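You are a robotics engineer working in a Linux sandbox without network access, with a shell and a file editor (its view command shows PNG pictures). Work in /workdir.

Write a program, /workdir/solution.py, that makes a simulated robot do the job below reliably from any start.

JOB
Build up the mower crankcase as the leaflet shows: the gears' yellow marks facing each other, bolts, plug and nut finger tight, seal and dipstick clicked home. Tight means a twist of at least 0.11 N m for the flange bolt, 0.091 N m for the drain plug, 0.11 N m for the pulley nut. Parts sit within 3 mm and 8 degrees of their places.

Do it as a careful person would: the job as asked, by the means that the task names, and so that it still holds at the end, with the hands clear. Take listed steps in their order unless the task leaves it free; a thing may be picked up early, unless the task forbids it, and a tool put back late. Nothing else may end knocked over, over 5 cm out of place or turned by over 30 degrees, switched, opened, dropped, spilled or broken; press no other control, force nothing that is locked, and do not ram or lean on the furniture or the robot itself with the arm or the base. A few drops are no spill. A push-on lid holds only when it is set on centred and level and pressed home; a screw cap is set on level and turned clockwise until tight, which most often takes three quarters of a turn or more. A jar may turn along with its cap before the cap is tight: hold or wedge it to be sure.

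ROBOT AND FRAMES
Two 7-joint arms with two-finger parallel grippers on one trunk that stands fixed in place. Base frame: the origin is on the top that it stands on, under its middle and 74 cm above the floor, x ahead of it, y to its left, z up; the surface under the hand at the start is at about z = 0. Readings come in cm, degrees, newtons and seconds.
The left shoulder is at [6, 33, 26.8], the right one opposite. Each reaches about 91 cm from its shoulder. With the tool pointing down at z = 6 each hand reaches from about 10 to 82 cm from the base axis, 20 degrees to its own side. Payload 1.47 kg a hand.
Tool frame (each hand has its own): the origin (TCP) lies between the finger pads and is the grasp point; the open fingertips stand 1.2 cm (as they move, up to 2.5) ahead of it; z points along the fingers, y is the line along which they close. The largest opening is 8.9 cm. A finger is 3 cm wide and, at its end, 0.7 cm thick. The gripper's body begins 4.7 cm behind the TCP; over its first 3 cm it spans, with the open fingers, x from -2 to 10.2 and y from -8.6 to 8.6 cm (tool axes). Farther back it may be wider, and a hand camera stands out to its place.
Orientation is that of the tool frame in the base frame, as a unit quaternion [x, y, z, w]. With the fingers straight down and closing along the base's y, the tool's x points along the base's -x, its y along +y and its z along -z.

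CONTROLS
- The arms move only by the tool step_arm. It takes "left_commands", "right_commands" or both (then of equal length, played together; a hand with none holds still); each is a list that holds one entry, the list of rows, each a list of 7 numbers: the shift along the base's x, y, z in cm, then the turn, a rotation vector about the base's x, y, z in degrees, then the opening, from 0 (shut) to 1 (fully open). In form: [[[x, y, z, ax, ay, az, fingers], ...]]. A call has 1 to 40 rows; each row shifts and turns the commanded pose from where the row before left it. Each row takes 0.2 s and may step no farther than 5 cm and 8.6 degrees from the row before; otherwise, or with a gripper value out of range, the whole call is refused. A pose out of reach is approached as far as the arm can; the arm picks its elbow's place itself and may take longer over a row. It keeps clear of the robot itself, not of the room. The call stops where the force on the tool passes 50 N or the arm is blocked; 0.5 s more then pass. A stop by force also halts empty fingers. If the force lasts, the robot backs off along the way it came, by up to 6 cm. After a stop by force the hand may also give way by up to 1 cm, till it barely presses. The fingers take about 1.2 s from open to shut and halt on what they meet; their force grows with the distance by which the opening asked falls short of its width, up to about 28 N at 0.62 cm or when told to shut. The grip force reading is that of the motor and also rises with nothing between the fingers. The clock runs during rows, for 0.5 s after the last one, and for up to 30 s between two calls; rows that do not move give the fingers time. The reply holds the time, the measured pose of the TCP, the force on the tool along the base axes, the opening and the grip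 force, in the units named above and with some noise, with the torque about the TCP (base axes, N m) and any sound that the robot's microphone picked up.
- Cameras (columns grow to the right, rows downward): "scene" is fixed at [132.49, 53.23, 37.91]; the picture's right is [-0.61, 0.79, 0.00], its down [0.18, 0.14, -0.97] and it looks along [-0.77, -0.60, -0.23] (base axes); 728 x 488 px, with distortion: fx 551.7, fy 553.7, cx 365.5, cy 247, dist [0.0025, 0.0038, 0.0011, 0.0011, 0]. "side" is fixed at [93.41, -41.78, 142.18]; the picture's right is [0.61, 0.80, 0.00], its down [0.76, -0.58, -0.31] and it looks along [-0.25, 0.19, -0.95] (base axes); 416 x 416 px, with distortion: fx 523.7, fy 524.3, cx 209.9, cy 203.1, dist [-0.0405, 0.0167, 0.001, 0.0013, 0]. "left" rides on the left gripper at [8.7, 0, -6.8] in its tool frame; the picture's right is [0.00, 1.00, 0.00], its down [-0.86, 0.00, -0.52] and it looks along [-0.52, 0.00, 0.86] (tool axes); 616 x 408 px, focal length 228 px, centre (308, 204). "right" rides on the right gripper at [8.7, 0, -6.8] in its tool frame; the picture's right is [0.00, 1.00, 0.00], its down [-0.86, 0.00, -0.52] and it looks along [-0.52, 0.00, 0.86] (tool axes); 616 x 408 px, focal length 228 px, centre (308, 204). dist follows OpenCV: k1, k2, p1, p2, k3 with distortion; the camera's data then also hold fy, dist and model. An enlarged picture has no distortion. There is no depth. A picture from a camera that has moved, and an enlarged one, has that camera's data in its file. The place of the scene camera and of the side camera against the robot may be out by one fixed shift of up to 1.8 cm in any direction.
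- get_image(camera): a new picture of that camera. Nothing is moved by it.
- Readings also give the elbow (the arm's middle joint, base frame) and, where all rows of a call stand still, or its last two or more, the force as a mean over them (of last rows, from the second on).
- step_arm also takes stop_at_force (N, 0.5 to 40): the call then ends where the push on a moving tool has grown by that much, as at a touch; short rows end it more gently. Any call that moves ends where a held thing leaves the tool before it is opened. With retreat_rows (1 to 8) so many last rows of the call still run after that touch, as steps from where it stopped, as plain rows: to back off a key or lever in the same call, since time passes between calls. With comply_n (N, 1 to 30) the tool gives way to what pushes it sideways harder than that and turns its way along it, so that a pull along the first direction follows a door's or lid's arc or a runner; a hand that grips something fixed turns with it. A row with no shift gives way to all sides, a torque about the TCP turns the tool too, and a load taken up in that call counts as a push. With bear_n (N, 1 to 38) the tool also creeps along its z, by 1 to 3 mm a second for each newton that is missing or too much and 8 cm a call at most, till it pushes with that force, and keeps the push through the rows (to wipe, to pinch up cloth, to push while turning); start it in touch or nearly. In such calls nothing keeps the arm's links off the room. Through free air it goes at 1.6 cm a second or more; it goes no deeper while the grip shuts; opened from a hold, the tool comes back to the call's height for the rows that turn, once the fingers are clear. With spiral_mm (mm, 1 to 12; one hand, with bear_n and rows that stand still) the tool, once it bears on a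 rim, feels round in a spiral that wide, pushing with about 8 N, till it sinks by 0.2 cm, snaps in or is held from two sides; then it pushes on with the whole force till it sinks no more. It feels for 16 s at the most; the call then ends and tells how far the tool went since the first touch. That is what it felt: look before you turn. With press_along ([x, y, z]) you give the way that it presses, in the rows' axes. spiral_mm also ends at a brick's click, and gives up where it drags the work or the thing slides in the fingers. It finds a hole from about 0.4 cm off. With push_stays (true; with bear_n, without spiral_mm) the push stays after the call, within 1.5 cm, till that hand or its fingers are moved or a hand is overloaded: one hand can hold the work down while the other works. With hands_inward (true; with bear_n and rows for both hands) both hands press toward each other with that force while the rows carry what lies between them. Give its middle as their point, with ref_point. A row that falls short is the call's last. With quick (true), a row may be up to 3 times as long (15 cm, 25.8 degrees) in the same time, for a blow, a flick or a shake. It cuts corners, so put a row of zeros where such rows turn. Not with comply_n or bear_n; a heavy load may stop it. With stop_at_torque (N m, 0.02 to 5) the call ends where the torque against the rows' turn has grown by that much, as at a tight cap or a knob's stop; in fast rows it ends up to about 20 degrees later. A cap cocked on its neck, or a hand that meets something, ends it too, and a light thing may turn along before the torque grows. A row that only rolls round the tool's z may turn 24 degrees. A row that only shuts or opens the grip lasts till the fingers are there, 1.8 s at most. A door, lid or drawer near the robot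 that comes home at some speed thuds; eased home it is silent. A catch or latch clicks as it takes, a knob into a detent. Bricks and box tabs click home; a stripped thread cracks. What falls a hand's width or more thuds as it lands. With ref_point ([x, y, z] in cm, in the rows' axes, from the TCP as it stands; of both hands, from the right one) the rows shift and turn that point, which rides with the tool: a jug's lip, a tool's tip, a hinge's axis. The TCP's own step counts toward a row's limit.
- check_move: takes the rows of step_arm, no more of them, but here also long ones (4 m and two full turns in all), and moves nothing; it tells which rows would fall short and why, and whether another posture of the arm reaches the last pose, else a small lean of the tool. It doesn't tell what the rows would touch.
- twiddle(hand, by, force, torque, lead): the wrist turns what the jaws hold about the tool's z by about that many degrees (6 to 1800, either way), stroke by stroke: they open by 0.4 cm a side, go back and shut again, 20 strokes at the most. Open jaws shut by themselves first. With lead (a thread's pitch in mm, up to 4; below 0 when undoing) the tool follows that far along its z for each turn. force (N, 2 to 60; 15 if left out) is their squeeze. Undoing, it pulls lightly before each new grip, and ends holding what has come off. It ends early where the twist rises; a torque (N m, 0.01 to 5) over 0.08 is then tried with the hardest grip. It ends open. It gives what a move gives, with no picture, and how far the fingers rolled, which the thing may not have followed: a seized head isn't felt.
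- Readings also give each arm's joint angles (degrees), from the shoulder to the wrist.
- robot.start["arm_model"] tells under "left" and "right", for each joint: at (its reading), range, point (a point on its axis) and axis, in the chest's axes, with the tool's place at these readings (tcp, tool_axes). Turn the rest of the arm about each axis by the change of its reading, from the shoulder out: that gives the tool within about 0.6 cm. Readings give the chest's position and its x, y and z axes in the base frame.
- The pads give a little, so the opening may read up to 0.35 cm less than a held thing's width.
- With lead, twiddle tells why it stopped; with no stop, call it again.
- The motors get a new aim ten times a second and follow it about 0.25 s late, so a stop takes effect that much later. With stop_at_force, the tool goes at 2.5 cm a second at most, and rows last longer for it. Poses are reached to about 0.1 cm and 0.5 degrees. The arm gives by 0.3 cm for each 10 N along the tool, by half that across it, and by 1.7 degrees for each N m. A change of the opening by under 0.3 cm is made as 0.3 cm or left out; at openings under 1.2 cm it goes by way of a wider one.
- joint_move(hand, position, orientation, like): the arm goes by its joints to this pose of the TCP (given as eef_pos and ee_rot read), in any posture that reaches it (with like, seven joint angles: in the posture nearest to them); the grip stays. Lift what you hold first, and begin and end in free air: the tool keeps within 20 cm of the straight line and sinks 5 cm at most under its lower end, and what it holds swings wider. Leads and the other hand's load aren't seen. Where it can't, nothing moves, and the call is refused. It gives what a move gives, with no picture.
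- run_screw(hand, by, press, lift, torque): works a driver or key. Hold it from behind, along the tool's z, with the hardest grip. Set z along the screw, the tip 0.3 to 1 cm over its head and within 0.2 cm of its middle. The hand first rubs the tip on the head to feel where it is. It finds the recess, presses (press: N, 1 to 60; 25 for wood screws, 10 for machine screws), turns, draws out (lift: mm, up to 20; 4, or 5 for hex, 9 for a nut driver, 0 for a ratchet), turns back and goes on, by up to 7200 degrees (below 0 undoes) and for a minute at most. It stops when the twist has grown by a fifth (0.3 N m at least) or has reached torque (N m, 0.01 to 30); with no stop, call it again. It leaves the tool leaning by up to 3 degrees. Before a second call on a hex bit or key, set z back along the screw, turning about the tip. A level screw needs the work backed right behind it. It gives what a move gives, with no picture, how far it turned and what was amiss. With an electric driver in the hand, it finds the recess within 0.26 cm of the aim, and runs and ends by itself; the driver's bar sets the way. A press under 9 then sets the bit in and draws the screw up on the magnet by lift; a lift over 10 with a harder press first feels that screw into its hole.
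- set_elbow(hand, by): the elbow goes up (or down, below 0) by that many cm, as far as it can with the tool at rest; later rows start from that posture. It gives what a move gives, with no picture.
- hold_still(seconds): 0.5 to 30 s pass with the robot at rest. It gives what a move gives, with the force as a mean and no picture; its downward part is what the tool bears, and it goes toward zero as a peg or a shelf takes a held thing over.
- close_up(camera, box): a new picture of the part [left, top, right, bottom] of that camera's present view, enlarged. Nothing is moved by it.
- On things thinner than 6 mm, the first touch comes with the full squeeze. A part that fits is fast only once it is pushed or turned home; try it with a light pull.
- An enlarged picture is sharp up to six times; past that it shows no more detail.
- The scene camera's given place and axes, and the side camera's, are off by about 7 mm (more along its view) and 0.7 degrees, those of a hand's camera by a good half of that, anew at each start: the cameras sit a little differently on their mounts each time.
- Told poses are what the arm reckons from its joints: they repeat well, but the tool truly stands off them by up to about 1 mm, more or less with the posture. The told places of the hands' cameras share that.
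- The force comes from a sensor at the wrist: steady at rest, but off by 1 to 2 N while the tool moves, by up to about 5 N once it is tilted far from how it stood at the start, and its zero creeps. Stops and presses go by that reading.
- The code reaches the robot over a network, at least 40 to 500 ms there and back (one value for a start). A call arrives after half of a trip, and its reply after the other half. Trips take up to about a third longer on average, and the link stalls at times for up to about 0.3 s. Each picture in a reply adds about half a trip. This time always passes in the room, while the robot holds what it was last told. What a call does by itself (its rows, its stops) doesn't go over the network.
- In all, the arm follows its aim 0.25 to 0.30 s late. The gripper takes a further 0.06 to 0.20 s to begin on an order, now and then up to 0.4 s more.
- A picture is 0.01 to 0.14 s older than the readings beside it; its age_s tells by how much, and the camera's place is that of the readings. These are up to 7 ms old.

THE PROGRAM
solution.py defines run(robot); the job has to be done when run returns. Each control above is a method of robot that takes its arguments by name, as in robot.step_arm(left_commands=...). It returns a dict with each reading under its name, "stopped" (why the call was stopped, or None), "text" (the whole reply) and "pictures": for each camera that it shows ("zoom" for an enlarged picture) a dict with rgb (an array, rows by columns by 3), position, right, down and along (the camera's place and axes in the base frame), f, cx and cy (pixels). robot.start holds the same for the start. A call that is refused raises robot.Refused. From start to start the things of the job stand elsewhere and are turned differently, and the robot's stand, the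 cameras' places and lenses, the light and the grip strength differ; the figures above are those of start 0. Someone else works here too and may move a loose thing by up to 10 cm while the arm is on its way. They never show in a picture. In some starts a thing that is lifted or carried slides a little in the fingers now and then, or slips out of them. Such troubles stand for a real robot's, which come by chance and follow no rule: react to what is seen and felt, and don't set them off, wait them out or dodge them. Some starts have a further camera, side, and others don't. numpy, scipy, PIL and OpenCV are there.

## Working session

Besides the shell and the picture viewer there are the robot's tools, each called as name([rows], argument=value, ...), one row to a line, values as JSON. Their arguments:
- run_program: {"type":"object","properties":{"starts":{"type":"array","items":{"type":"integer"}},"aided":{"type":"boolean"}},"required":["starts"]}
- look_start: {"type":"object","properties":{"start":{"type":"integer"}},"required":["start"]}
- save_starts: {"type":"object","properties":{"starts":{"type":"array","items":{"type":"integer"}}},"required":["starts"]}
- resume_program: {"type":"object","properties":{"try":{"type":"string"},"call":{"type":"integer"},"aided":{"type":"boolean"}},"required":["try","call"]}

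Start 0 reads:
time_s: 0.0
left_eef_pos: [50.74, 9.08, 29.33]
left_ee_rot: [-0.001, 1.0, 0.0, 0.0]
left_ft_force: [0.0, 0.0, 0.0]
left_ft_torque: [0.0, 0.0, 0.0]
left_finger_gap: 8.88
left_gripper_force: 0.0
left_joint angles: [5.5, 6.0, 24.0, 99.6, -2.5, 74.9, -149.9]
left_elbow: [13.61, 30.11, 55.39]
right_eef_pos: [34.64, -30.65, 33.38]
right_ee_rot: [0.0, 1.0, 0.0, -0.001]
right_ft_force: [0.0, 0.0, 0.0]
right_ft_torque: [0.0, 0.0, 0.0]
right_finger_gap: 8.88
right_gripper_force: 0.0
right_joint angles: [70.9, -56.0, -38.3, 129.7, -31.2, 98.2, -137.9]
right_elbow: [1.9, -54.78, 46.61]
chest position: [0.0, -0.0, 26.79]
chest axes: [[1.0, 0.0004, 0.0], [-0.0004, 1.0, 0.0], [0.0, 0.0, 1.0]]
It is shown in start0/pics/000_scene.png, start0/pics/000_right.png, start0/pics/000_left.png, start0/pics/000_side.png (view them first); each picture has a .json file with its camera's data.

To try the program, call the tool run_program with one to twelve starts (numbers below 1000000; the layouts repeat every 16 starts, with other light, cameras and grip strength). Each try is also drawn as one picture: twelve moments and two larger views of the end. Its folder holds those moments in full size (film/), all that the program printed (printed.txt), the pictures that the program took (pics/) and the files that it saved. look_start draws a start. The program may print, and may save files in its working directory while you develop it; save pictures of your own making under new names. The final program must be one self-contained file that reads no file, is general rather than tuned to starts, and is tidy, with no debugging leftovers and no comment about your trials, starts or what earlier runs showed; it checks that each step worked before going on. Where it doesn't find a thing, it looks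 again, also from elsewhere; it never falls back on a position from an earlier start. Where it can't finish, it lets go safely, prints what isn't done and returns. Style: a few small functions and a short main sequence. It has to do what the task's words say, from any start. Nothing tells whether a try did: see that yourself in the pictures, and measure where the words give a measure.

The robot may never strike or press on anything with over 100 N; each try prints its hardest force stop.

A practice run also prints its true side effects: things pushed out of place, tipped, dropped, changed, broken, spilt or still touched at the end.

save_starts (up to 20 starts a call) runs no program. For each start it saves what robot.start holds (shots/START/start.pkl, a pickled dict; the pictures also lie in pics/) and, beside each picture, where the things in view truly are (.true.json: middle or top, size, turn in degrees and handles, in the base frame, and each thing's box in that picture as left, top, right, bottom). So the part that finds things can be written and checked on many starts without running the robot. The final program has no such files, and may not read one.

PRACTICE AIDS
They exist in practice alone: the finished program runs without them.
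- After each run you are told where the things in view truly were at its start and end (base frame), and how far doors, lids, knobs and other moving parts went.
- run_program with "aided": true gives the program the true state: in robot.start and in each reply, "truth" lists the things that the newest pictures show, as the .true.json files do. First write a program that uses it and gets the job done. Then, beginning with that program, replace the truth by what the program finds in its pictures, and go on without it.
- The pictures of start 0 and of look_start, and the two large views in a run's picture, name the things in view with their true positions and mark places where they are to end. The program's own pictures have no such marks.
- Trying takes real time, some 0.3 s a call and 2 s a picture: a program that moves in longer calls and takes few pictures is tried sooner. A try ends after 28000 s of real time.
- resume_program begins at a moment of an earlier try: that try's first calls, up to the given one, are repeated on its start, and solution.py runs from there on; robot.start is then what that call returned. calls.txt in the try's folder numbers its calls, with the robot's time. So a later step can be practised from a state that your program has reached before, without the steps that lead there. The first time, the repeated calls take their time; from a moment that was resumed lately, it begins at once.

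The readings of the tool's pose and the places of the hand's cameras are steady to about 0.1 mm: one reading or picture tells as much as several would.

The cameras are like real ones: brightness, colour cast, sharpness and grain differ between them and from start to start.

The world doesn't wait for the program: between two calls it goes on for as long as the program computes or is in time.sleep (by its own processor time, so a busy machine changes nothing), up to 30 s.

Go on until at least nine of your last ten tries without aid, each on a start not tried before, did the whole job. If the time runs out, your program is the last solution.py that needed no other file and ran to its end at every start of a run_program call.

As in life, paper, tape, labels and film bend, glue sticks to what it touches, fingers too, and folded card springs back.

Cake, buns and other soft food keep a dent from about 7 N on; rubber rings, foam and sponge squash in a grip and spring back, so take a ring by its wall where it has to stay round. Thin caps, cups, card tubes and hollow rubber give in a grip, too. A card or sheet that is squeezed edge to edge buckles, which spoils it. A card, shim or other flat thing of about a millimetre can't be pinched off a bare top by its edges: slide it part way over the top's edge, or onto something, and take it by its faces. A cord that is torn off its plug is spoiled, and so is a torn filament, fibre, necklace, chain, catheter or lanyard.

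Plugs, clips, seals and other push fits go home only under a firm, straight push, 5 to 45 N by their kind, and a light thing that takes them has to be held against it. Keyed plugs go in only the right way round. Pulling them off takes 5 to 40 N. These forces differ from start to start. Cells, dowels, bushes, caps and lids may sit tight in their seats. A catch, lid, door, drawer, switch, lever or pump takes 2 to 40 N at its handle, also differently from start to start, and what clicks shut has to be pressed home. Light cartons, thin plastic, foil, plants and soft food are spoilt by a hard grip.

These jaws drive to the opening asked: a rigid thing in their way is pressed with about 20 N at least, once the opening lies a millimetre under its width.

```bash
cd /workdir; ls -laR . | head -50; for f in start0/pics/*.json; do echo $f; cat $f; echo; done; nproc; free -g
```

```text
.:
total 16
drwxr-xr-x  4 agent agent 4096 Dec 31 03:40 .
drwxr-xr-x 22 root  root  4096 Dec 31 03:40 ..
drwxr-xr-x  2 agent agent 4096 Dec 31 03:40 pics
drwxr-xr-x  3 agent agent 4096 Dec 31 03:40 start0

./pics:
total 8
drwxr-xr-x 2 agent agent 4096 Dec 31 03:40 .
drwxr-xr-x 4 agent agent 4096 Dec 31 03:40 ..

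./start0:
total 12
drwxr-xr-x 3 agent agent 4096 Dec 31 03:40 .
drwxr-xr-x 4 agent agent 4096 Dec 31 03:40 ..
drwxr-xr-x 2 agent agent 4096 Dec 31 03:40 pics

./start0/pics:
total 1700
drwxr-xr-x 2 agent agent   4096 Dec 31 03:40 .
drwxr-xr-x 3 agent agent   4096 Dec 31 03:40 ..
-rw-r--r-- 1 agent agent    188 Jan  1  1970 000_left.json
-rw-r--r-- 1 agent agent 423696 Jan  1  1970 000_left.png
-rw-r--r-- 1 agent agent    193 Jan  1  1970 000_right.json
-rw-r--r-- 1 agent agent 388979 Jan  1  1970 000_right.png
-rw-r--r-- 1 agent agent    273 Jan  1  1970 000_scene.json
-rw-r--r-- 1 agent agent 624348 Jan  1  1970 000_scene.png
-rw-r--r-- 1 agent agent    272 Jan  1  1970 000_side.json
-rw-r--r-- 1 agent agent 273696 Jan  1  1970 000_side.png
start0/pics/000_left.json
{"position": [42.17, 8.99, 36.18], "right": [-0.0005, 1.0, 0.0011], "down": [0.856, -0.0001, 0.517], "along": [0.517, 0.0012, -0.856], "f": 227.6, "cx": 308.0, "cy": 204.0, "age_s": 0.033}
start0/pics/000_right.json
{"position": [25.95, -30.72, 40.14], "right": [0.0007, 1.0, 0.0021], "down": [0.8567, -0.0017, 0.5159], "along": [0.5159, 0.0015, -0.8567], "f": 227.6, "cx": 308.0, "cy": 204.0, "age_s": 0.027}
start0/pics/000_scene.json
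{"position": [132.49, 53.23, 37.91], "right": [-0.6128, 0.7903, 0.0], "down": [0.1842, 0.1428, -0.9725], "along": [-0.7685, -0.5959, -0.2331], "f": 551.7, "cx": 365.5, "cy": 247.0, "fy": 553.7, "dist": [0.0025, 0.0038, 0.0011, 0.0011, 0], "model": "radial", "age_s": 0.045}
start0/pics/000_side.json
{"position": [93.41, -41.78, 142.18], "right": [0.6064, 0.7952, 0.0], "down": [0.755, -0.5758, -0.3137], "along": [-0.2495, 0.1902, -0.9495], "f": 523.7, "cx": 209.9, "cy": 203.1, "fy": 524.3, "dist": [-0.0405, 0.0167, 0.001, 0.0013, 0], "model": "radial", "age_s": 0.027}
2
               total        used        free      shared  buff/cache   available
Mem:               3           0           3           0           0           3
Swap:              0           0           0
```

View /workdir/start0/pics/000_scene.png

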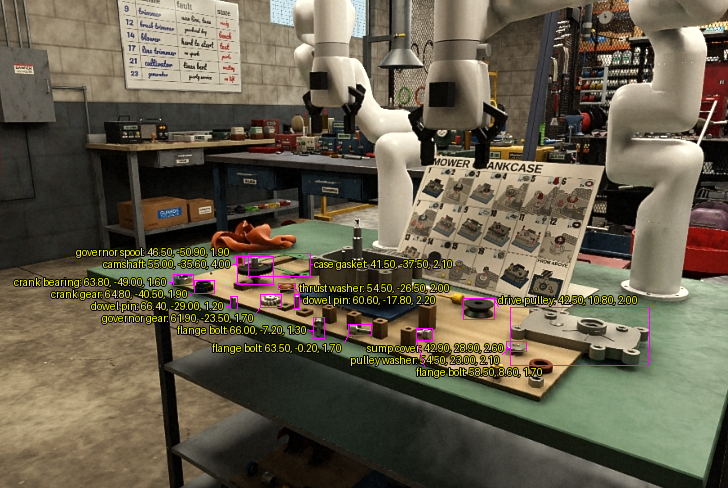

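View /workdir/start0/pics/000_right.png

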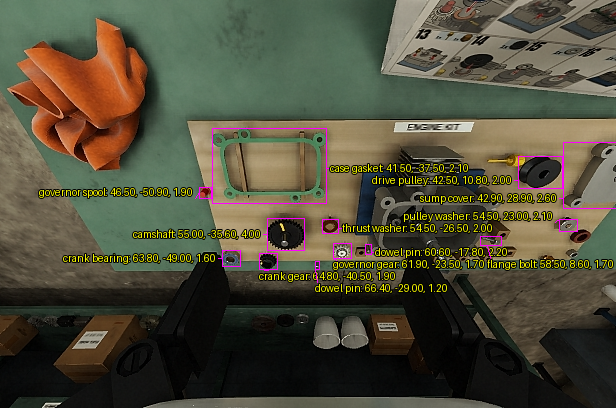

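View /workdir/start0/pics/000_left.png

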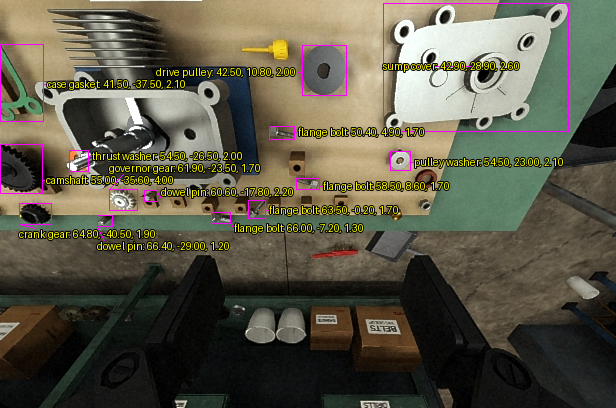

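View /workdir/start0/pics/000_side.png

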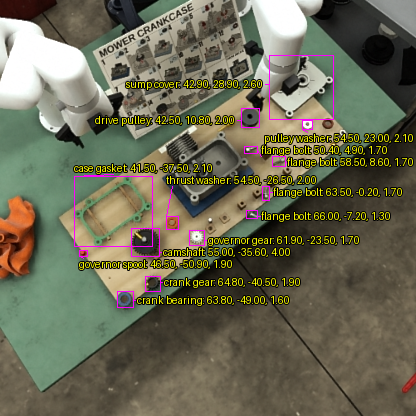

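save_starts(starts=[0,1,2,3,4,5,6,7,8,9,10,11,12,13,14,15])

```text
shots/0: start.pkl, pics/000_scene.true.json, pics/000_right.true.json, pics/000_left.true.json, pics/000_side.true.json
shots/1: start.pkl, pics/000_scene.true.json, pics/000_right.true.json, pics/000_left.true.json, pics/000_side.true.json
shots/2: start.pkl, pics/000_scene.true.json, pics/000_right.true.json, pics/000_left.true.json, pics/000_side.true.json
shots/3: start.pkl, pics/000_scene.true.json, pics/000_right.true.json, pics/000_left.true.json, pics/000_side.true.json
shots/4: start.pkl, pics/000_scene.true.json, pics/000_right.true.json, pics/000_left.true.json, pics/000_side.true.json
shots/5: start.pkl, pics/000_scene.true.json, pics/000_right.true.json, pics/000_left.true.json, pics/000_side.true.json
shots/6: start.pkl, pics/000_scene.true.json, pics/000_right.true.json, pics/000_left.true.json, pics/000_side.true.json
shots/7: start.pkl, pics/000_scene.true.json, pics/000_right.true.json, pics/000_left.true.json, pics/000_side.true.json
shots/8: start.pkl, pics/000_scene.true.json, pics/000_right.true.json, pics/000_left.true.json, pics/000_side.true.json
shots/9: start.pkl, pics/000_scene.true.json, pics/000_right.true.json, pics/000_left.true.json, pics/000_side.true.json
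shots/10: start.pkl, pics/000_scene.true.json, pics/000_right.true.json, pics/000_left.true.json, pics/000_side.true.json
shots/11: start.pkl, pics/000_scene.true.json, pics/000_right.true.json, pics/000_left.true.json, pics/000_side.true.json
shots/12: start.pkl, pics/000_scene.true.json, pics/000_right.true.json, pics/000_left.true.json, pics/000_side.true.json
shots/13: start.pkl, pics/000_scene.true.json, pics/000_right.true.json, pics/000_left.true.json, pics/000_side.true.json
shots/14: start.pkl, pics/000_scene.true.json, pics/000_right.true.json, pics/000_left.true.json, pics/000_side.true.json
shots/15: start.pkl, pics/000_scene.true.json, pics/000_right.true.json, pics/000_left.true.json, pics/000_side.true.json
```

```bash
cd /workdir; ls -R shots/0; for f in shots/0/pics/*.true.json; do echo $f; python3 -c "
import json,sys
d=json.load(open('$f'))
print(type(d))
for x in (d if isinstance(d,list) else d.items()): print(x)
"; done; python3 -c "
import pickle
d=pickle.load(open('shots/0/start.pkl','rb'))
for k,v in d.items():
    if k=='pictures':
        for c,p in v.items(): print(c,{a:(b if a!='rgb' else b.shape) for a,b in p.items()})
    else: print(k,repr(v))
"; python3 -V; pip list 2>/dev/null
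```

```text
shots/0:
pics
start.pkl

shots/0/pics:
000_left.json
000_left.png
000_left.true.json
000_right.json
000_right.png
000_right.true.json
000_scene.json
000_scene.png
000_scene.true.json
000_side.json
000_side.png
000_side.true.json
shots/0/pics/000_left.true.json
<class 'dict'>
('time_s', 0.0)
('things', [{'name': 'crank gear', 'centre': [64.8, -40.5, 1.9], 'size': [4.0, 4.0, 1.8], 'yaw': -107.0, 'tilt': 0, 'foot_top_z': [1.0, 2.8], 'box': [19, 203, 51, 224]}, {'name': 'camshaft', 'centre': [55.0, -35.6, 4.0], 'size': [7.6, 7.6, 6.0], 'yaw': 12.0, 'tilt': 0, 'foot_top_z': [1.0, 7.0], 'box': [0, 144, 42, 193]}, {'name': 'governor gear', 'centre': [61.9, -23.5, 1.7], 'size': [3.9, 3.9, 1.4], 'yaw': 67.0, 'tilt': 0, 'foot_top_z': [1.0, 2.4], 'box': [109, 189, 137, 210]}, {'name': 'governor spool', 'centre': [46.5, -50.9, 1.9], 'size': [1.8, 1.8, 1.8], 'yaw': 157.0, 'tilt': 0, 'foot_top_z': [1.0, 2.8]}, {'name': 'thrust washer', 'centre': [54.5, -26.5, 2.0], 'size': [3.4, 3.4, 0.2], 'yaw': 90.0, 'tilt': 0, 'foot_top_z': [1.9, 2.1], 'box': [69, 150, 88, 171]}, {'name': 'crank bearing', 'centre': [63.8, -49.0, 1.6], 'size': [4.0, 4.0, 1.2], 'yaw': 28.0, 'tilt': 0, 'foot_top_z': [1.0, 2.2]}, {'name': 'dowel pin', 'centre': [60.6, -17.8, 2.2], 'size': [1.0, 1.0, 2.4], 'yaw': -38.0, 'tilt': 0, 'foot_top_z': [1.0, 3.4], 'box': [144, 190, 157, 201]}, {'name': 'dowel pin', 'centre': [66.4, -29.0, 1.2], 'size': [1.0, 1.0, 2.4], 'yaw': -76.0, 'tilt': 0, 'foot_top_z': [0.0, 2.4], 'box': [97, 215, 112, 226]}, {'name': 'case gasket', 'centre': [41.5, -37.5, 2.1], 'size': [19.2, 14.3, 0.2], 'yaw': 90.0, 'tilt': 0, 'foot_top_z': [2.0, 2.2], 'box': [0, 44, 43, 121]}, {'name': 'sump cover', 'centre': [42.9, 28.9, 2.6], 'size': [19.2, 14.3, 3.1], 'yaw': -85.0, 'tilt': 0, 'foot_top_z':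 [1.0, 4.1], 'box': [383, 3, 568, 131]}, {'name': 'drive pulley', 'centre': [42.5, 10.8, 2.0], 'size': [5.4, 5.4, 2.0], 'yaw': -102.0, 'tilt': 0, 'foot_top_z': [1.0, 3.0], 'box': [302, 45, 346, 95]}, {'name': 'pulley washer', 'centre': [54.5, 23.0, 2.1], 'size': [3.0, 3.0, 0.3], 'yaw': 90.0, 'tilt': 0, 'foot_top_z': [1.9, 2.2], 'box': [390, 151, 410, 170]}, {'name': 'flange bolt', 'centre': [66.0, -7.2, 1.3], 'size': [1.8, 1.8, 3.7], 'yaw': 35.0, 'tilt': 55, 'foot_top_z': [-0.5, 3.1], 'box': [211, 212, 230, 223]}, {'name': 'flange bolt', 'centre': [63.5, -0.2, 1.7], 'size': [1.8, 1.8, 3.7], 'yaw': 92.0, 'tilt': 78, 'foot_top_z': [0.3, 3.1], 'box': [248, 200, 265, 218]}, {'name': 'flange bolt', 'centre': [50.4, 4.9, 1.7], 'size': [1.8, 1.8, 3.7], 'yaw': 30.0, 'tilt': 78, 'foot_top_z': [0.3, 3.1], 'box': [269, 126, 294, 139]}, {'name': 'flange bolt', 'centre': [58.5, 8.6, 1.7], 'size': [1.8, 1.8, 3.7], 'yaw': -57.0, 'tilt': 78, 'foot_top_z': [0.3, 3.1], 'box': [296, 178, 319, 189]}])
shots/0/pics/000_right.true.json
<class 'dict'>
('time_s', 0.0)
('things', [{'name': 'crank gear', 'centre': [64.8, -40.5, 1.9], 'size': [4.0, 4.0, 1.8], 'yaw': -107.0, 'tilt': 0, 'foot_top_z': [1.0, 2.8], 'box': [259, 253, 277, 269]}, {'name': 'camshaft', 'centre': [55.0, -35.6, 4.0], 'size': [7.6, 7.6, 6.0], 'yaw': 12.0, 'tilt': 0, 'foot_top_z': [1.0, 7.0], 'box': [267, 218, 304, 250]}, {'name': 'governor gear', 'centre': [61.9, -23.5, 1.7], 'size': [3.9, 3.9, 1.4], 'yaw': 67.0, 'tilt': 0, 'foot_top_z': [1.0, 2.4], 'box': [333, 243, 351, 258]}, {'name': 'governor spool', 'centre': [46.5, -50.9, 1.9], 'size': [1.8, 1.8, 1.8], 'yaw': 157.0, 'tilt': 0, 'foot_top_z': [1.0, 2.8], 'box': [199, 187, 211, 198]}, {'name': 'thrust washer', 'centre': [54.5, -26.5, 2.0], 'size': [3.4, 3.4, 0.2], 'yaw':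 90.0, 'tilt': 0, 'foot_top_z': [1.9, 2.1], 'box': [322, 219, 338, 233]}, {'name': 'crank bearing', 'centre': [63.8, -49.0, 1.6], 'size': [4.0, 4.0, 1.2], 'yaw': 28.0, 'tilt': 0, 'foot_top_z': [1.0, 2.2], 'box': [222, 250, 240, 266]}, {'name': 'dowel pin', 'centre': [60.6, -17.8, 2.2], 'size': [1.0, 1.0, 2.4], 'yaw': -38.0, 'tilt': 0, 'foot_top_z': [1.0, 3.4], 'box': [365, 244, 371, 254]}, {'name': 'dowel pin', 'centre': [66.4, -29.0, 1.2], 'size': [1.0, 1.0, 2.4], 'yaw': -76.0, 'tilt': 0, 'foot_top_z': [0.0, 2.4], 'box': [315, 261, 319, 269]}, {'name': 'case gasket', 'centre': [41.5, -37.5, 2.1], 'size': [19.2, 14.3, 0.2], 'yaw': 90.0, 'tilt': 0, 'foot_top_z': [2.0, 2.2], 'box': [212, 128, 326, 203]}, {'name': 'sump cover', 'centre': [42.9, 28.9, 2.6], 'size': [19.2, 14.3, 3.1], 'yaw': -85.0, 'tilt': 0, 'foot_top_z': [1.0, 4.1], 'box': [563, 142, 616, 208]}, {'name': 'drive pulley', 'centre': [42.5, 10.8, 2.0], 'size': [5.4, 5.4, 2.0], 'yaw': -102.0, 'tilt': 0, 'foot_top_z': [1.0, 3.0], 'box': [518, 156, 562, 188]}, {'name': 'pulley washer', 'centre': [54.5, 23.0, 2.1], 'size': [3.0, 3.0, 0.3], 'yaw': 90.0, 'tilt': 0, 'foot_top_z': [1.9, 2.2], 'box': [559, 219, 577, 231]}, {'name': 'flange bolt', 'centre': [66.0, -7.2, 1.3], 'size': [1.8, 1.8, 3.7], 'yaw': 35.0, 'tilt': 55, 'foot_top_z': [-0.5, 3.1]}, {'name': 'flange bolt', 'centre': [63.5, -0.2, 1.7], 'size': [1.8, 1.8, 3.7], 'yaw': 92.0, 'tilt': 78, 'foot_top_z': [0.3, 3.1]}, {'name': 'flange bolt', 'centre': [50.4, 4.9, 1.7], 'size': [1.8, 1.8, 3.7], 'yaw': 30.0, 'tilt': 78, 'foot_top_z': [0.3, 3.1]}, {'name': 'flange bolt', 'centre': [58.5, 8.6, 1.7], 'size': [1.8, 1.8, 3.7], 'yaw': -57.0, 'tilt': 78, 'foot_top_z': [0.3, 3.1], 'box': [480, 236, 501, 245]}])
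shots/0/pics/000_scene.true.json
<class 'dict'>
('time_s', 0.0)
('things', [{'name': 'crank gear', 'centre': [64.8, -40.5, 1.9], 'size': [4.0, 4.0, 1.8], 'yaw': -107.0, 'tilt': 0, 'foot_top_z': [1.0, 2.8], 'box': [194, 280, 214, 293]}, {'name': 'camshaft', 'centre': [55.0, -35.6, 4.0], 'size': [7.6, 7.6, 6.0], 'yaw': 12.0, 'tilt': 0, 'foot_top_z': [1.0, 7.0], 'box': [237, 256, 273, 284]}, {'name': 'governor gear', 'centre': [61.9, -23.5, 1.7], 'size': [3.9, 3.9, 1.4], 'yaw': 67.0, 'tilt': 0, 'foot_top_z': [1.0, 2.4], 'box': [260, 294, 281, 307]}, {'name': 'governor spool', 'centre': [46.5, -50.9, 1.9], 'size': [1.8, 1.8, 1.8], 'yaw': 157.0, 'tilt': 0, 'foot_top_z': [1.0, 2.8], 'box': [236, 256, 244, 265]}, {'name': 'thrust washer', 'centre': [54.5, -26.5, 2.0], 'size': [3.4, 3.4, 0.2], 'yaw': 90.0, 'tilt': 0, 'foot_top_z': [1.9, 2.1], 'box': [278, 283, 295, 289]}, {'name': 'crank bearing', 'centre': [63.8, -49.0, 1.6], 'size': [4.0, 4.0, 1.2], 'yaw': 28.0, 'tilt': 0, 'foot_top_z': [1.0, 2.2], 'box': [173, 274, 193, 285]}, {'name': 'dowel pin', 'centre': [60.6, -17.8, 2.2], 'size': [1.0, 1.0, 2.4], 'yaw': -38.0, 'tilt': 0, 'foot_top_z': [1.0, 3.4], 'box': [294, 294, 299, 308]}, {'name': 'dowel pin', 'centre': [66.4, -29.0, 1.2], 'size': [1.0, 1.0, 2.4], 'yaw': -76.0, 'tilt': 0, 'foot_top_z': [0.0, 2.4], 'box': [230, 296, 237, 309]}, {'name': 'case gasket', 'centre': [41.5, -37.5, 2.1], 'size': [19.2, 14.3, 0.2], 'yaw': 90.0, 'tilt': 0, 'foot_top_z': [2.0, 2.2], 'box': [248, 253, 310, 276]}, {'name': 'sump cover', 'centre': [42.9, 28.9, 2.6], 'size': [19.2, 14.3, 3.1], 'yaw': -85.0, 'tilt': 0, 'foot_top_z': [1.0, 4.1], 'box': [510, 307, 649, 365]}, {'name': 'drive pulley', 'centre': [42.5, 10.8, 2.0], 'size': [5.4, 5.4, 2.0], 'yaw': -102.0, 'tilt': 0, 'foot_top_z': [1.0, 3.0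], 'box': [463, 298, 494, 319]}, {'name': 'pulley washer', 'centre': [54.5, 23.0, 2.1], 'size': [3.0, 3.0, 0.3], 'yaw': 90.0, 'tilt': 0, 'foot_top_z': [1.9, 2.2], 'box': [506, 341, 526, 351]}, {'name': 'flange bolt', 'centre': [66.0, -7.2, 1.3], 'size': [1.8, 1.8, 3.7], 'yaw': 35.0, 'tilt': 55, 'foot_top_z': [-0.5, 3.1], 'box': [313, 317, 324, 338]}, {'name': 'flange bolt', 'centre': [63.5, -0.2, 1.7], 'size': [1.8, 1.8, 3.7], 'yaw': 92.0, 'tilt': 78, 'foot_top_z': [0.3, 3.1], 'box': [348, 324, 371, 335]}, {'name': 'flange bolt', 'centre': [50.4, 4.9, 1.7], 'size': [1.8, 1.8, 3.7], 'yaw': 30.0, 'tilt': 78, 'foot_top_z': [0.3, 3.1]}, {'name': 'flange bolt', 'centre': [58.5, 8.6, 1.7], 'size': [1.8, 1.8, 3.7], 'yaw': -57.0, 'tilt': 78, 'foot_top_z': [0.3, 3.1], 'box': [416, 328, 432, 340]}])
shots/0/pics/000_side.true.json
<class 'dict'>
('time_s', 0.0)
('things', [{'name': 'crank gear', 'centre': [64.8, -40.5, 1.9], 'size': [4.0, 4.0, 1.8], 'yaw': -107.0, 'tilt': 0, 'foot_top_z': [1.0, 2.8], 'box': [145, 276, 160, 291]}, {'name': 'camshaft', 'centre': [55.0, -35.6, 4.0], 'size': [7.6, 7.6, 6.0], 'yaw': 12.0, 'tilt': 0, 'foot_top_z': [1.0, 7.0], 'box': [131, 228, 159, 256]}, {'name': 'governor gear', 'centre': [61.9, -23.5, 1.7], 'size': [3.9, 3.9, 1.4], 'yaw': 67.0, 'tilt': 0, 'foot_top_z': [1.0, 2.4], 'box': [189, 230, 204, 245]}, {'name': 'governor spool', 'centre': [46.5, -50.9, 1.9], 'size': [1.8, 1.8, 1.8], 'yaw': 157.0, 'tilt': 0, 'foot_top_z': [1.0, 2.8], 'box': [79, 250, 87, 256]}, {'name': 'thrust washer', 'centre': [54.5, -26.5, 2.0], 'size': [3.4, 3.4, 0.2], 'yaw': 90.0, 'tilt': 0, 'foot_top_z': [1.9, 2.1], 'box': [166, 216, 178, 229]}, {'name': 'crank bearing', 'centre': [63.8, -49.0, 1.6], 'size': [4.0, 4.0, 1.2], 'yaw': 28.0, 'tilt': 0, 'foot_top_z': [1.0, 2.2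], 'box': [117, 291, 133, 307]}, {'name': 'dowel pin', 'centre': [60.6, -17.8, 2.2], 'size': [1.0, 1.0, 2.4], 'yaw': -38.0, 'tilt': 0, 'foot_top_z': [1.0, 3.4]}, {'name': 'dowel pin', 'centre': [66.4, -29.0, 1.2], 'size': [1.0, 1.0, 2.4], 'yaw': -76.0, 'tilt': 0, 'foot_top_z': [0.0, 2.4]}, {'name': 'case gasket', 'centre': [41.5, -37.5, 2.1], 'size': [19.2, 14.3, 0.2], 'yaw': 90.0, 'tilt': 0, 'foot_top_z': [2.0, 2.2], 'box': [74, 176, 152, 246]}, {'name': 'sump cover', 'centre': [42.9, 28.9, 2.6], 'size': [19.2, 14.3, 3.1], 'yaw': -85.0, 'tilt': 0, 'foot_top_z': [1.0, 4.1], 'box': [269, 55, 333, 119]}, {'name': 'drive pulley', 'centre': [42.5, 10.8, 2.0], 'size': [5.4, 5.4, 2.0], 'yaw': -102.0, 'tilt': 0, 'foot_top_z': [1.0, 3.0], 'box': [241, 108, 259, 127]}, {'name': 'pulley washer', 'centre': [54.5, 23.0, 2.1], 'size': [3.0, 3.0, 0.3], 'yaw': 90.0, 'tilt': 0, 'foot_top_z': [1.9, 2.2], 'box': [302, 120, 312, 129]}, {'name': 'flange bolt', 'centre': [66.0, -7.2, 1.3], 'size': [1.8, 1.8, 3.7], 'yaw': 35.0, 'tilt': 55, 'foot_top_z': [-0.5, 3.1], 'box': [246, 210, 257, 218]}, {'name': 'flange bolt', 'centre': [63.5, -0.2, 1.7], 'size': [1.8, 1.8, 3.7], 'yaw': 92.0, 'tilt': 78, 'foot_top_z': [0.3, 3.1], 'box': [262, 186, 269, 200]}, {'name': 'flange bolt', 'centre': [50.4, 4.9, 1.7], 'size': [1.8, 1.8, 3.7], 'yaw': 30.0, 'tilt': 78, 'foot_top_z': [0.3, 3.1], 'box': [244, 146, 257, 153]}, {'name': 'flange bolt', 'centre': [58.5, 8.6, 1.7], 'size': [1.8, 1.8, 3.7], 'yaw': -57.0, 'tilt': 78, 'foot_top_z': [0.3, 3.1], 'box': [272, 156, 285, 166]}])
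stopped None
text 'time_s: 0.0\nleft_eef_pos: [50.74, 9.08, 29.33]\nleft_ee_rot: [-0.001, 1.0, 0.0, 0.0]\nleft_ft_force: [0.0, 0.0, 0.0]\nleft_ft_torque: [0.0, 0.0, 0.0]\nleft_finger_gap: 8.88\nleft_gripper_force: 0.0\nleft_joint angles: [5.5, 6.0, 24.0, 99.6, -2.5, 74.9, -149.9]\nleft_elbow: [13.61, 30.11, 55.39]\nright_eef_pos: [34.64, -30.65, 33.38]\nright_ee_rot: [0.0, 1.0, 0.0, -0.001]\nright_ft_force: [0.0, 0.0, 0.0]\nright_ft_torque: [0.0, 0.0, 0.0]\nright_finger_gap: 8.88\nright_gripper_force: 0.0\nright_joint angles: [70.9, -56.0, -38.3, 129.7, -31.2, 98.2, -137.9]\nright_elbow: [1.9, -54.78, 46.61]\nchest position: [0.0, -0.0, 26.79]\nchest axes: [[1.0, 0.0004, 0.0], [-0.0004, 1.0, 0.0], [0.0, 0.0, 1.0]]'
time_s 0.0
left_eef_pos [50.74, 9.08, 29.33]
left_ee_rot [-0.001, 1.0, 0.0, 0.0]
left_ft_force [0.0, 0.0, 0.0]
left_ft_torque [0.0, 0.0, 0.0]
left_finger_gap 8.88
left_gripper_force 0.0
left_joint angles [5.5, 6.0, 24.0, 99.6, -2.5, 74.9, -149.9]
left_elbow [13.61, 30.11, 55.39]
right_eef_pos [34.64, -30.65, 33.38]
right_ee_rot [0.0, 1.0, 0.0, -0.001]
right_ft_force [0.0, 0.0, 0.0]
right_ft_torque [0.0, 0.0, 0.0]
right_finger_gap 8.88
right_gripper_force 0.0
right_joint angles [70.9, -56.0, -38.3, 129.7, -31.2, 98.2, -137.9]
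right_elbow [1.9, -54.78, 46.61]
chest position [0.0, -0.0, 26.79]
chest axes [[1.0, 0.0004, 0.0], [-0.0004, 1.0, 0.0], [0.0, 0.0, 1.0]]
scene {'position': array([132.49,  53.23,  37.91]), 'right': array([-0.6128,  0.7903,  0.    ]), 'down': array([ 0.1842,  0.1428, -0.9725]), 'along': array([-0.7685, -0.5959, -0.2331]), 'f': 551.7, 'cx': 365.5, 'cy': 247.0, 'fy': 553.7, 'dist': array([0.0025, 0.0038, 0.0011, 0.0011, 0.    ]), 'model': 'radial', 'age_s': 0.045, 'rgb': (488, 728, 3)}
right {'position': array([ 25.95, -30.72,  40.14]), 'right': array([7.0e-04, 1.0e+00, 2.1e-03]), 'down': array([ 0.8567, -0.0017,  0.5159]), 'along': array([ 0.5159,  0.0015, -0.8567]), 'f': 227.6, 'cx': 308.0, 'cy': 204.0, 'age_s': 0.027, 'rgb': (408, 616, 3)}
left {'position': array([42.17,  8.99, 36.18]), 'right': array([-5.0e-04,  1.0e+00,  1.1e-03]), 'down': array([ 8.56e-01, -1.00e-04,  5.17e-01]), 'along': array([ 0.517 ,  0.0012, -0.856 ]), 'f': 227.6, 'cx': 308.0, 'cy': 204.0, 'age_s': 0.033, 'rgb': (408, 616, 3)}
side {'position': array([ 93.41, -41.78, 142.18]), 'right': array([0.6064, 0.7952, 0.    ]), 'down': array([ 0.755 , -0.5758, -0.3137]), 'along': array([-0.2495,  0.1902, -0.9495]), 'f': 523.7, 'cx': 209.9, 'cy': 203.1, 'fy': 524.3, 'dist': array([-0.0405,  0.0167,  0.001 ,  0.0013,  0.    ]), 'model': 'radial', 'age_s': 0.027, 'rgb': (416, 416, 3)}
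arm_model {'left': {'at': [5.51, 5.98, 23.97, 99.62, -2.5, 74.88, -149.93], 'range': [[-175.0, 175.0], [-116.0, 118.0], [-175.0, 175.0], [-3.0, 181.0], [-175.0, 175.0], [-95.0, 178.0], [-175.0, 175.0]], 'point': [[6.0, 33.0, 0.0], [6.0, 33.0, 0.0], [9.04, 32.71, 29.14], [13.58, 30.13, 28.64], [44.13, 12.86, 27.21], [44.13, 12.86, 27.21], [50.72, 9.06, 17.52]], 'axis': [[0.0, 0.0, -1.0], [0.0961, 0.9954, 0.0], [-0.1037, 0.01, -0.9946], [0.49, 0.8707, -0.0423], [-0.836, 0.4831, 0.2601], [0.5003, 0.8658, -0.0003], [-0.0005, 0.0006, 1.0]], 'slides': [False, False, False, False, False, False, False], 'tcp': [50.72, 9.05, 2.54], 'tool_axes': [[-1.0, -0.0009, -0.0005], [-0.0009, 1.0, -0.0006], [0.0005, -0.0006, -1.0]]}, 'right': {'at': [70.85, -55.97, -38.31, 129.7, -31.23, 98.25, -137.93], 'range': [[-175.0, 175.0], [-116.0, 118.0], [-175.0, 175.0], [-3.0, 181.0], [-175.0, 175.0], [-95.0, 178.0], [-175.0, 175.0]], 'point': [[6.0, -33.0, 0.0], [6.0, -33.0, 0.0], [-1.96, -55.94, 16.4], [1.87, -54.83, 19.82], [29.03, -35.75, 31.26], [29.03, -35.75, 31.26], [34.67, -30.65, 21.56]], 'axis': [[0.0, 0.0, 1.0], [-0.9447, 0.328, 0.0], [-0.2718, -0.7829, 0.5597], [-0.6275, 0.5851, 0.5137], [0.735, 0.6628, 0.1428], [-0.6698, 0.7426, 0.0007], [-0.0009, 0.0001, -1.0]], 'slides': [False, False, False, False, False, False, False], 'tcp': [34.65, -30.65, 6.58], 'tool_axes': [[-1.0, 0.0003, 0.0009], [0.0003, 1.0, 0.0001], [-0.0009, 0.0001, -1.0]]}}
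Python 3.13.15
```

```bash
cd /workdir; python3 -c "
import json,glob
for s in range(16):
    import os
    print('---',s, sorted(os.listdir(f'shots/{s}/pics'))[::3])
    th={}
    d=json.load(open(f'shots/{s}/pics/000_scene.true.json'))
    print(list(d.keys()))
    for x in d['things']: print('  ',x['name'].ljust(16),x['centre'],x['size'],x['yaw'],x['tilt'],x['foot_top_z'], {k:v for k,v in x.items() if k not in ('name','centre','size','yaw','tilt','foot_top_z','box')} or '')
" | head -120; python3 -c "
import numpy, scipy, PIL, cv2; print(numpy.__version__, scipy.__version__, PIL.__version__, cv2.__version__)"; python3 -c "import matplotlib" ; python3 -c "import torch"; python3 -c "import sklearn"; python3 -c "import mujoco"; which gcc g++
```

```text
--- 0 ['000_left.json', '000_right.json', '000_scene.json', '000_side.json']
['time_s', 'things']
   crank gear       [64.8, -40.5, 1.9] [4.0, 4.0, 1.8] -107.0 0 [1.0, 2.8] 
   camshaft         [55.0, -35.6, 4.0] [7.6, 7.6, 6.0] 12.0 0 [1.0, 7.0] 
   governor gear    [61.9, -23.5, 1.7] [3.9, 3.9, 1.4] 67.0 0 [1.0, 2.4] 
   governor spool   [46.5, -50.9, 1.9] [1.8, 1.8, 1.8] 157.0 0 [1.0, 2.8] 
   thrust washer    [54.5, -26.5, 2.0] [3.4, 3.4, 0.2] 90.0 0 [1.9, 2.1] 
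   crank bearing    [63.8, -49.0, 1.6] [4.0, 4.0, 1.2] 28.0 0 [1.0, 2.2] 
   dowel pin        [60.6, -17.8, 2.2] [1.0, 1.0, 2.4] -38.0 0 [1.0, 3.4] 
   dowel pin        [66.4, -29.0, 1.2] [1.0, 1.0, 2.4] -76.0 0 [0.0, 2.4] 
   case gasket      [41.5, -37.5, 2.1] [19.2, 14.3, 0.2] 90.0 0 [2.0, 2.2] 
   sump cover       [42.9, 28.9, 2.6] [19.2, 14.3, 3.1] -85.0 0 [1.0, 4.1] 
   drive pulley     [42.5, 10.8, 2.0] [5.4, 5.4, 2.0] -102.0 0 [1.0, 3.0] 
   pulley washer    [54.5, 23.0, 2.1] [3.0, 3.0, 0.3] 90.0 0 [1.9, 2.2] 
   flange bolt      [66.0, -7.2, 1.3] [1.8, 1.8, 3.7] 35.0 55 [-0.5, 3.1] 
   flange bolt      [63.5, -0.2, 1.7] [1.8, 1.8, 3.7] 92.0 78 [0.3, 3.1] 
   flange bolt      [50.4, 4.9, 1.7] [1.8, 1.8, 3.7] 30.0 78 [0.3, 3.1] 
   flange bolt      [58.5, 8.6, 1.7] [1.8, 1.8, 3.7] -57.0 78 [0.3, 3.1] 
--- 1 ['000_left.json', '000_right.json', '000_scene.json', '000_side.json']
['time_s', 'things']
   crank gear       [63.2, -25.5, 1.9] [4.0, 4.0, 1.8] 104.0 0 [1.0, 2.8] 
   camshaft         [59.0, -15.0, 4.2] [7.6, 7.6, 6.0] 90.0 0 [1.2, 7.2] 
   governor gear    [63.2, -6.7, 1.7] [3.9, 3.9, 1.4] -109.0 0 [1.0, 2.4] 
   governor spool   [46.0, -29.5, 1.9] [1.8, 1.8, 1.8] 19.0 0 [1.0, 2.8] 
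   thrust washer    [54.5, -6.5, 2.0] [3.4, 3.4, 0.2] 90.0 0 [1.9, 2.1] 
   crank bearing    [55.0, -30.8, 1.6] [4.0, 4.0, 1.2] -136.0 0 [1.0, 2.2] 
   dowel pin        [67.8, 4.1, 0.5] [1.0, 1.0, 2.4] 95.0 90 [-0.1, 1.1] 
   dowel pin        [62.3, 6.0, 2.2] [1.0, 1.0, 2.4] 90.0 0 [1.0, 3.4] 
   case gasket      [41.5, -17.5, 2.1] [19.2, 14.3, 0.2] 90.0 0 [2.0, 2.2] 
   sump cover       [41.5, 37.4, 2.6] [19.2, 14.3, 3.1] 90.0 0 [1.0, 4.1] 
   drive pulley     [51.8, 53.2, 1.6] [5.4, 5.4, 2.0] 85.0 12 [0.0, 3.2] 
   pulley washer    [54.5, 43.0, 2.1] [3.0, 3.0, 0.3] 90.0 0 [1.9, 2.2] 
   flange bolt      [65.8, 15.8, 1.3] [1.8, 1.8, 3.7] -5.0 55 [-0.7, 3.3] 
   flange bolt      [34.6, 21.1, 1.7] [1.8, 1.8, 3.7] -111.0 78 [0.3, 3.1] 
   flange bolt      [38.1, 24.7, 1.7] [1.8, 1.8, 3.7] 171.0 78 [0.3, 3.1] 
   flange bolt      [65.8, 22.1, 1.2] [1.8, 1.8, 3.7] -23.0 111 [-0.4, 2.9] 
--- 2 ['000_left.json', '000_right.json', '000_scene.json', '000_side.json']
['time_s', 'things']
   crank gear       [64.2, -35.7, 1.9] [4.0, 4.0, 1.8] -140.0 0 [1.0, 2.8] 
   camshaft         [62.1, -20.6, 4.0] [7.6, 7.6, 6.0] 17.0 0 [1.0, 7.0] 
   governor gear    [62.0, -11.5, 1.7] [3.9, 3.9, 1.4] 90.0 0 [1.0, 2.4] 
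   governor spool   [52.7, -18.0, 1.9] [1.8, 1.8, 1.8] -27.0 0 [1.0, 2.8] 
   thrust washer    [54.5, -11.5, 2.0] [3.4, 3.4, 0.2] 90.0 0 [1.9, 2.1] 
   crank bearing    [55.0, -30.8, 1.6] [4.0, 4.0, 1.2] -170.0 0 [1.0, 2.2] 
   dowel pin        [63.3, -0.9, 2.0] [1.0, 1.0, 2.4] -36.0 61 [0.8, 3.1] 
   dowel pin        [66.7, 8.9, 0.5] [1.0, 1.0, 2.4] -90.0 90 [-0.1, 1.1] 
   case gasket      [41.5, -22.5, 2.1] [19.2, 14.3, 0.2] 90.0 0 [2.0, 2.2] 
   sump cover       [41.5, 32.3, 2.6] [19.2, 14.3, 3.1] 90.0 0 [1.0, 4.1] 
   drive pulley     [55.1, 26.1, 2.0] [5.4, 5.4, 2.0] 43.0 0 [1.0, 3.0] 
   pulley washer    [54.5, 38.0, 2.1] [3.0, 3.0, 0.3] 90.0 0 [1.9, 2.2] 
   flange bolt      [63.9, 4.3, 1.7] [1.8, 1.8, 3.7] 18.0 78 [0.3, 3.1] 
   flange bolt      [40.7, 18.4, 1.7] [1.8, 1.8, 3.7] 45.0 78 [0.3, 3.1] 
   flange bolt      [64.3, 12.2, 1.7] [1.8, 1.8, 3.7] 43.0 78 [0.3, 3.1] 
   flange bolt      [66.8, 17.6, 0.7] [1.8, 1.8, 3.7] -4.0 78 [-0.7, 2.1] 
--- 3 ['000_left.json', '000_right.json', '000_scene.json', '000_side.json']
['time_s', 'things']
   crank gear       [64.3, -28.3, 1.9] [4.0, 4.0, 1.8] -18.0 0 [1.0, 2.8] 
   camshaft         [59.0, -20.0, 4.2] [7.6, 7.6, 6.0] 90.0 0 [1.2, 7.2] 
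   governor gear    [63.5, -10.6, 1.7] [3.9, 3.9, 1.4] -121.0 0 [1.0, 2.4] 
   governor spool   [60.7, -35.7, 1.9] [1.8, 1.8, 1.8] -154.0 0 [1.0, 2.8] 
   thrust washer    [54.5, -11.5, 2.0] [3.4, 3.4, 0.2] 90.0 0 [1.9, 2.1] 
   crank bearing    [54.0, -28.5, 1.6] [4.0, 4.0, 1.2] 90.0 0 [1.0, 2.2] 
   dowel pin        [66.2, -5.5, 1.2] [1.0, 1.0, 2.4] 22.0 0 [0.0, 2.4] 
   dowel pin        [66.8, 15.1, 0.5] [1.0, 1.0, 2.4] 77.0 90 [-0.1, 1.1] 
   case gasket      [41.5, -22.5, 2.1] [19.2, 14.3, 0.2] 90.0 0 [2.0, 2.2] 
   sump cover       [41.5, 32.3, 2.6] [19.2, 14.3, 3.1] 90.0 0 [1.0, 4.1] 
   drive pulley     [60.0, 45.1, 2.0] [5.4, 5.4, 2.0] 168.0 0 [1.0, 3.0] 
   pulley washer    [54.5, 38.0, 2.1] [3.0, 3.0, 0.3] 90.0 0 [1.9, 2.2] 
   flange bolt      [34.9, 14.8, 1.7] [1.8, 1.8, 3.7] 123.0 78 [0.3, 3.1] 
   flange bolt      [61.1, 10.3, 1.7] [1.8, 1.8, 3.7] -25.0 78 [0.3, 3.1] 
   flange bolt      [57.3, 20.1, 1.7] [1.8, 1.8, 3.7] 10.0 78 [0.3, 3.1] 
   flange bolt      [62.3, 23.5, 3.1] [1.8, 1.8, 3.7] 90.0 0 [1.2, 4.9] 
--- 4 ['000_left.json', '000_right.json', '000_scene.json', '000_side.json']
['time_s', 'things']
   crank gear       [62.0, -29.5, 1.9] [4.0, 4.0, 1.8] 90.0 0 [1.0, 2.8] 
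   camshaft         [62.2, -20.9, 4.0] [7.6, 7.6, 6.0] -21.0 0 [1.0, 7.0] 
   governor gear    [62.0, -11.5, 1.7] [3.9, 3.9, 1.4] 90.0 0 [1.0, 2.4] 
   governor spool   [51.9, -20.6, 1.9] [1.8, 1.8, 1.8] 135.0 0 [1.0, 2.8] 
   thrust washer    [54.5, -11.5, 2.0] [3.4, 3.4, 0.2] 90.0 0 [1.9, 2.1] 
   crank bearing    [54.0, -28.5, 1.6] [4.0, 4.0, 1.2] 90.0 0 [1.0, 2.2] 
   dowel pin        [66.7, -6.6, 0.5] [1.0, 1.0, 2.4] -90.0 90 [-0.1, 1.1] 
   dowel pin        [62.3, 1.0, 2.2] [1.0, 1.0, 2.4] 90.0 0 [1.0, 3.4] 
   case gasket      [41.5, -22.5, 2.1] [19.2, 14.3, 0.2] 90.0 0 [2.0, 2.2] 
   sump cover       [38.3, 37.3, 2.6] [19.2, 14.3, 3.1] 97.0 0 [1.0, 4.1] 
   drive pulley     [55.3, 30.0, 2.0] [5.4, 5.4, 2.0] 90.0 0 [1.0, 3.0] 
   pulley washer    [54.5, 38.0, 2.1] [3.0, 3.0, 0.3] 90.0 0 [1.9, 2.2] 
   flange bolt      [65.8, 7.4, 1.3] [1.8, 1.8, 3.7] -21.0 110 [-0.5, 3.0] 
   flange bolt      [63.5, 3.7, 1.7] [1.8, 1.8, 3.7] -104.0 78 [0.3, 3.1] 
   flange bolt      [37.1, 20.3, 1.7] [1.8, 1.8, 3.7] -108.0 78 [0.3, 3.1] 
   flange bolt      [62.3, 23.5, 3.1] [1.8, 1.8, 3.7] 90.0 0 [1.2, 4.9] 
--- 5 ['000_left.json', '000_right.json', '000_scene.json', '000_side.json']
['time_s', 'things']
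   crank gear       [62.5, -40.1, 1.9] [4.0, 4.0, 1.8] 140.0 0 [1.0, 2.8] 
   camshaft         [64.6, -27.6, 4.0] [7.6, 7.6, 6.0] 153.0 0 [1.0, 7.0] 
   governor gear    [54.5, -21.6, 1.7] [3.9, 3.9, 1.4] 86.0 0 [1.0, 2.4] 
   governor spool   [42.1, -40.3, 1.9] [1.8, 1.8, 1.8] -147.0 0 [1.0, 2.8] 
   thrust washer    [54.5, -16.5, 2.0] [3.4, 3.4, 0.2] 90.0 0 [1.9, 2.1] 
   crank bearing    [55.9, -33.1, 1.6] [4.0, 4.0, 1.2] 13.0 0 [1.0, 2.2] 
   dowel pin        [66.3, 5.0, 1.2] [1.0, 1.0, 2.4] 130.0 0 [0.0, 2.4] 
   dowel pin        [59.6, -10.3, 2.2] [1.0, 1.0, 2.4] -68.0 0 [1.0, 3.4] 
   case gasket      [41.5, -27.5, 2.1] [19.2, 14.3, 0.2] 90.0 0 [2.0, 2.2] 
   sump cover       [41.5, 27.4, 2.6] [19.2, 14.3, 3.1] 90.0 0 [1.0, 4.1] 
   drive pulley     [54.0, 25.7, 2.0] [5.4, 5.4, 2.0] -159.0 0 [1.0, 3.0] 
   pulley washer    [54.5, 33.0, 2.1] [3.0, 3.0, 0.3] 90.0 0 [1.9, 2.2] 
   flange bolt      [61.5, 0.0, 1.7] [1.8, 1.8, 3.7] 105.0 78 [0.3, 3.1] 
   flange bolt      [59.9, 7.7, 1.7] [1.8, 1.8, 3.7] 69.0 78 [0.3, 3.1] 
   flange bolt      [44.2, 14.2, 1.7] [1.8, 1.8, 3.7] 170.0 78 [0.3, 3.1] 
   flange bolt      [64.1, 19.1, 1.7] [1.8, 1.8, 3.7] 79.0 78 [0.3, 3.1] 
--- 6 ['000_left.json', '000_right.json', '000_scene.json', '000_side.json']
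['time_s', 'things']
   crank gear       [62.0, -24.5, 1.9] [4.0, 4.0, 1.8] 90.0 0 [1.0, 2.8] 
   camshaft         [59.0, -15.0, 4.2] [7.6, 7.6, 6.0] 90.0 0 [1.2, 7.2] 
   governor gear    [64.4, -4.2, 1.7] [3.9, 3.9, 1.4] 8.0 0 [1.0, 2.4] 
   governor spool   [51.1, -14.2, 1.9] [1.8, 1.8, 1.8] 149.0 0 [1.0, 2.8] 
   thrust washer    [54.5, -6.5, 2.0] [3.4, 3.4, 0.2] 90.0 0 [1.9, 2.1] 
   crank bearing    [54.0, -23.5, 1.6] [4.0, 4.0, 1.2] 90.0 0 [1.0, 2.2] 
   dowel pin        [66.3, -24.2, 1.2] [1.0, 1.0, 2.4] -5.0 0 [0.0, 2.4] 
   dowel pin        [66.5, -9.3, 1.2] [1.0, 1.0, 2.4] -100.0 0 [0.0, 2.4] 
   case gasket      [41.5, -17.5, 2.1] [19.2, 14.3, 0.2] 90.0 0 [2.0, 2.2] 
   sump cover       [36.7, 46.5, 2.5] [19.2, 14.3, 3.1] -79.0 5 [-0.1, 5.0] 
2.3.5 1.16.1 12.3.0 4.12.0Traceback (most recent call last):
  File "<string>", line 1, in <module>
    import matplotlib
ModuleNotFoundError: No module named 'matplotlib'
Traceback (most recent call last):
  File "<string>", line 1, in <module>
    import torch
ModuleNotFoundError: No module named 'torch'
Traceback (most recent call last):
  File "<string>", line 1, in <module>
    import sklearn
ModuleNotFoundError: No module named 'sklearn'
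which: no gcc in (/usr/local/sbin:/usr/local/bin:/usr/sbin:/usr/bin:/sbin:/bin)
which: no g++ in (/usr/local/sbin:/usr/local/bin:/usr/sbin:/usr/bin:/sbin:/bin)
```

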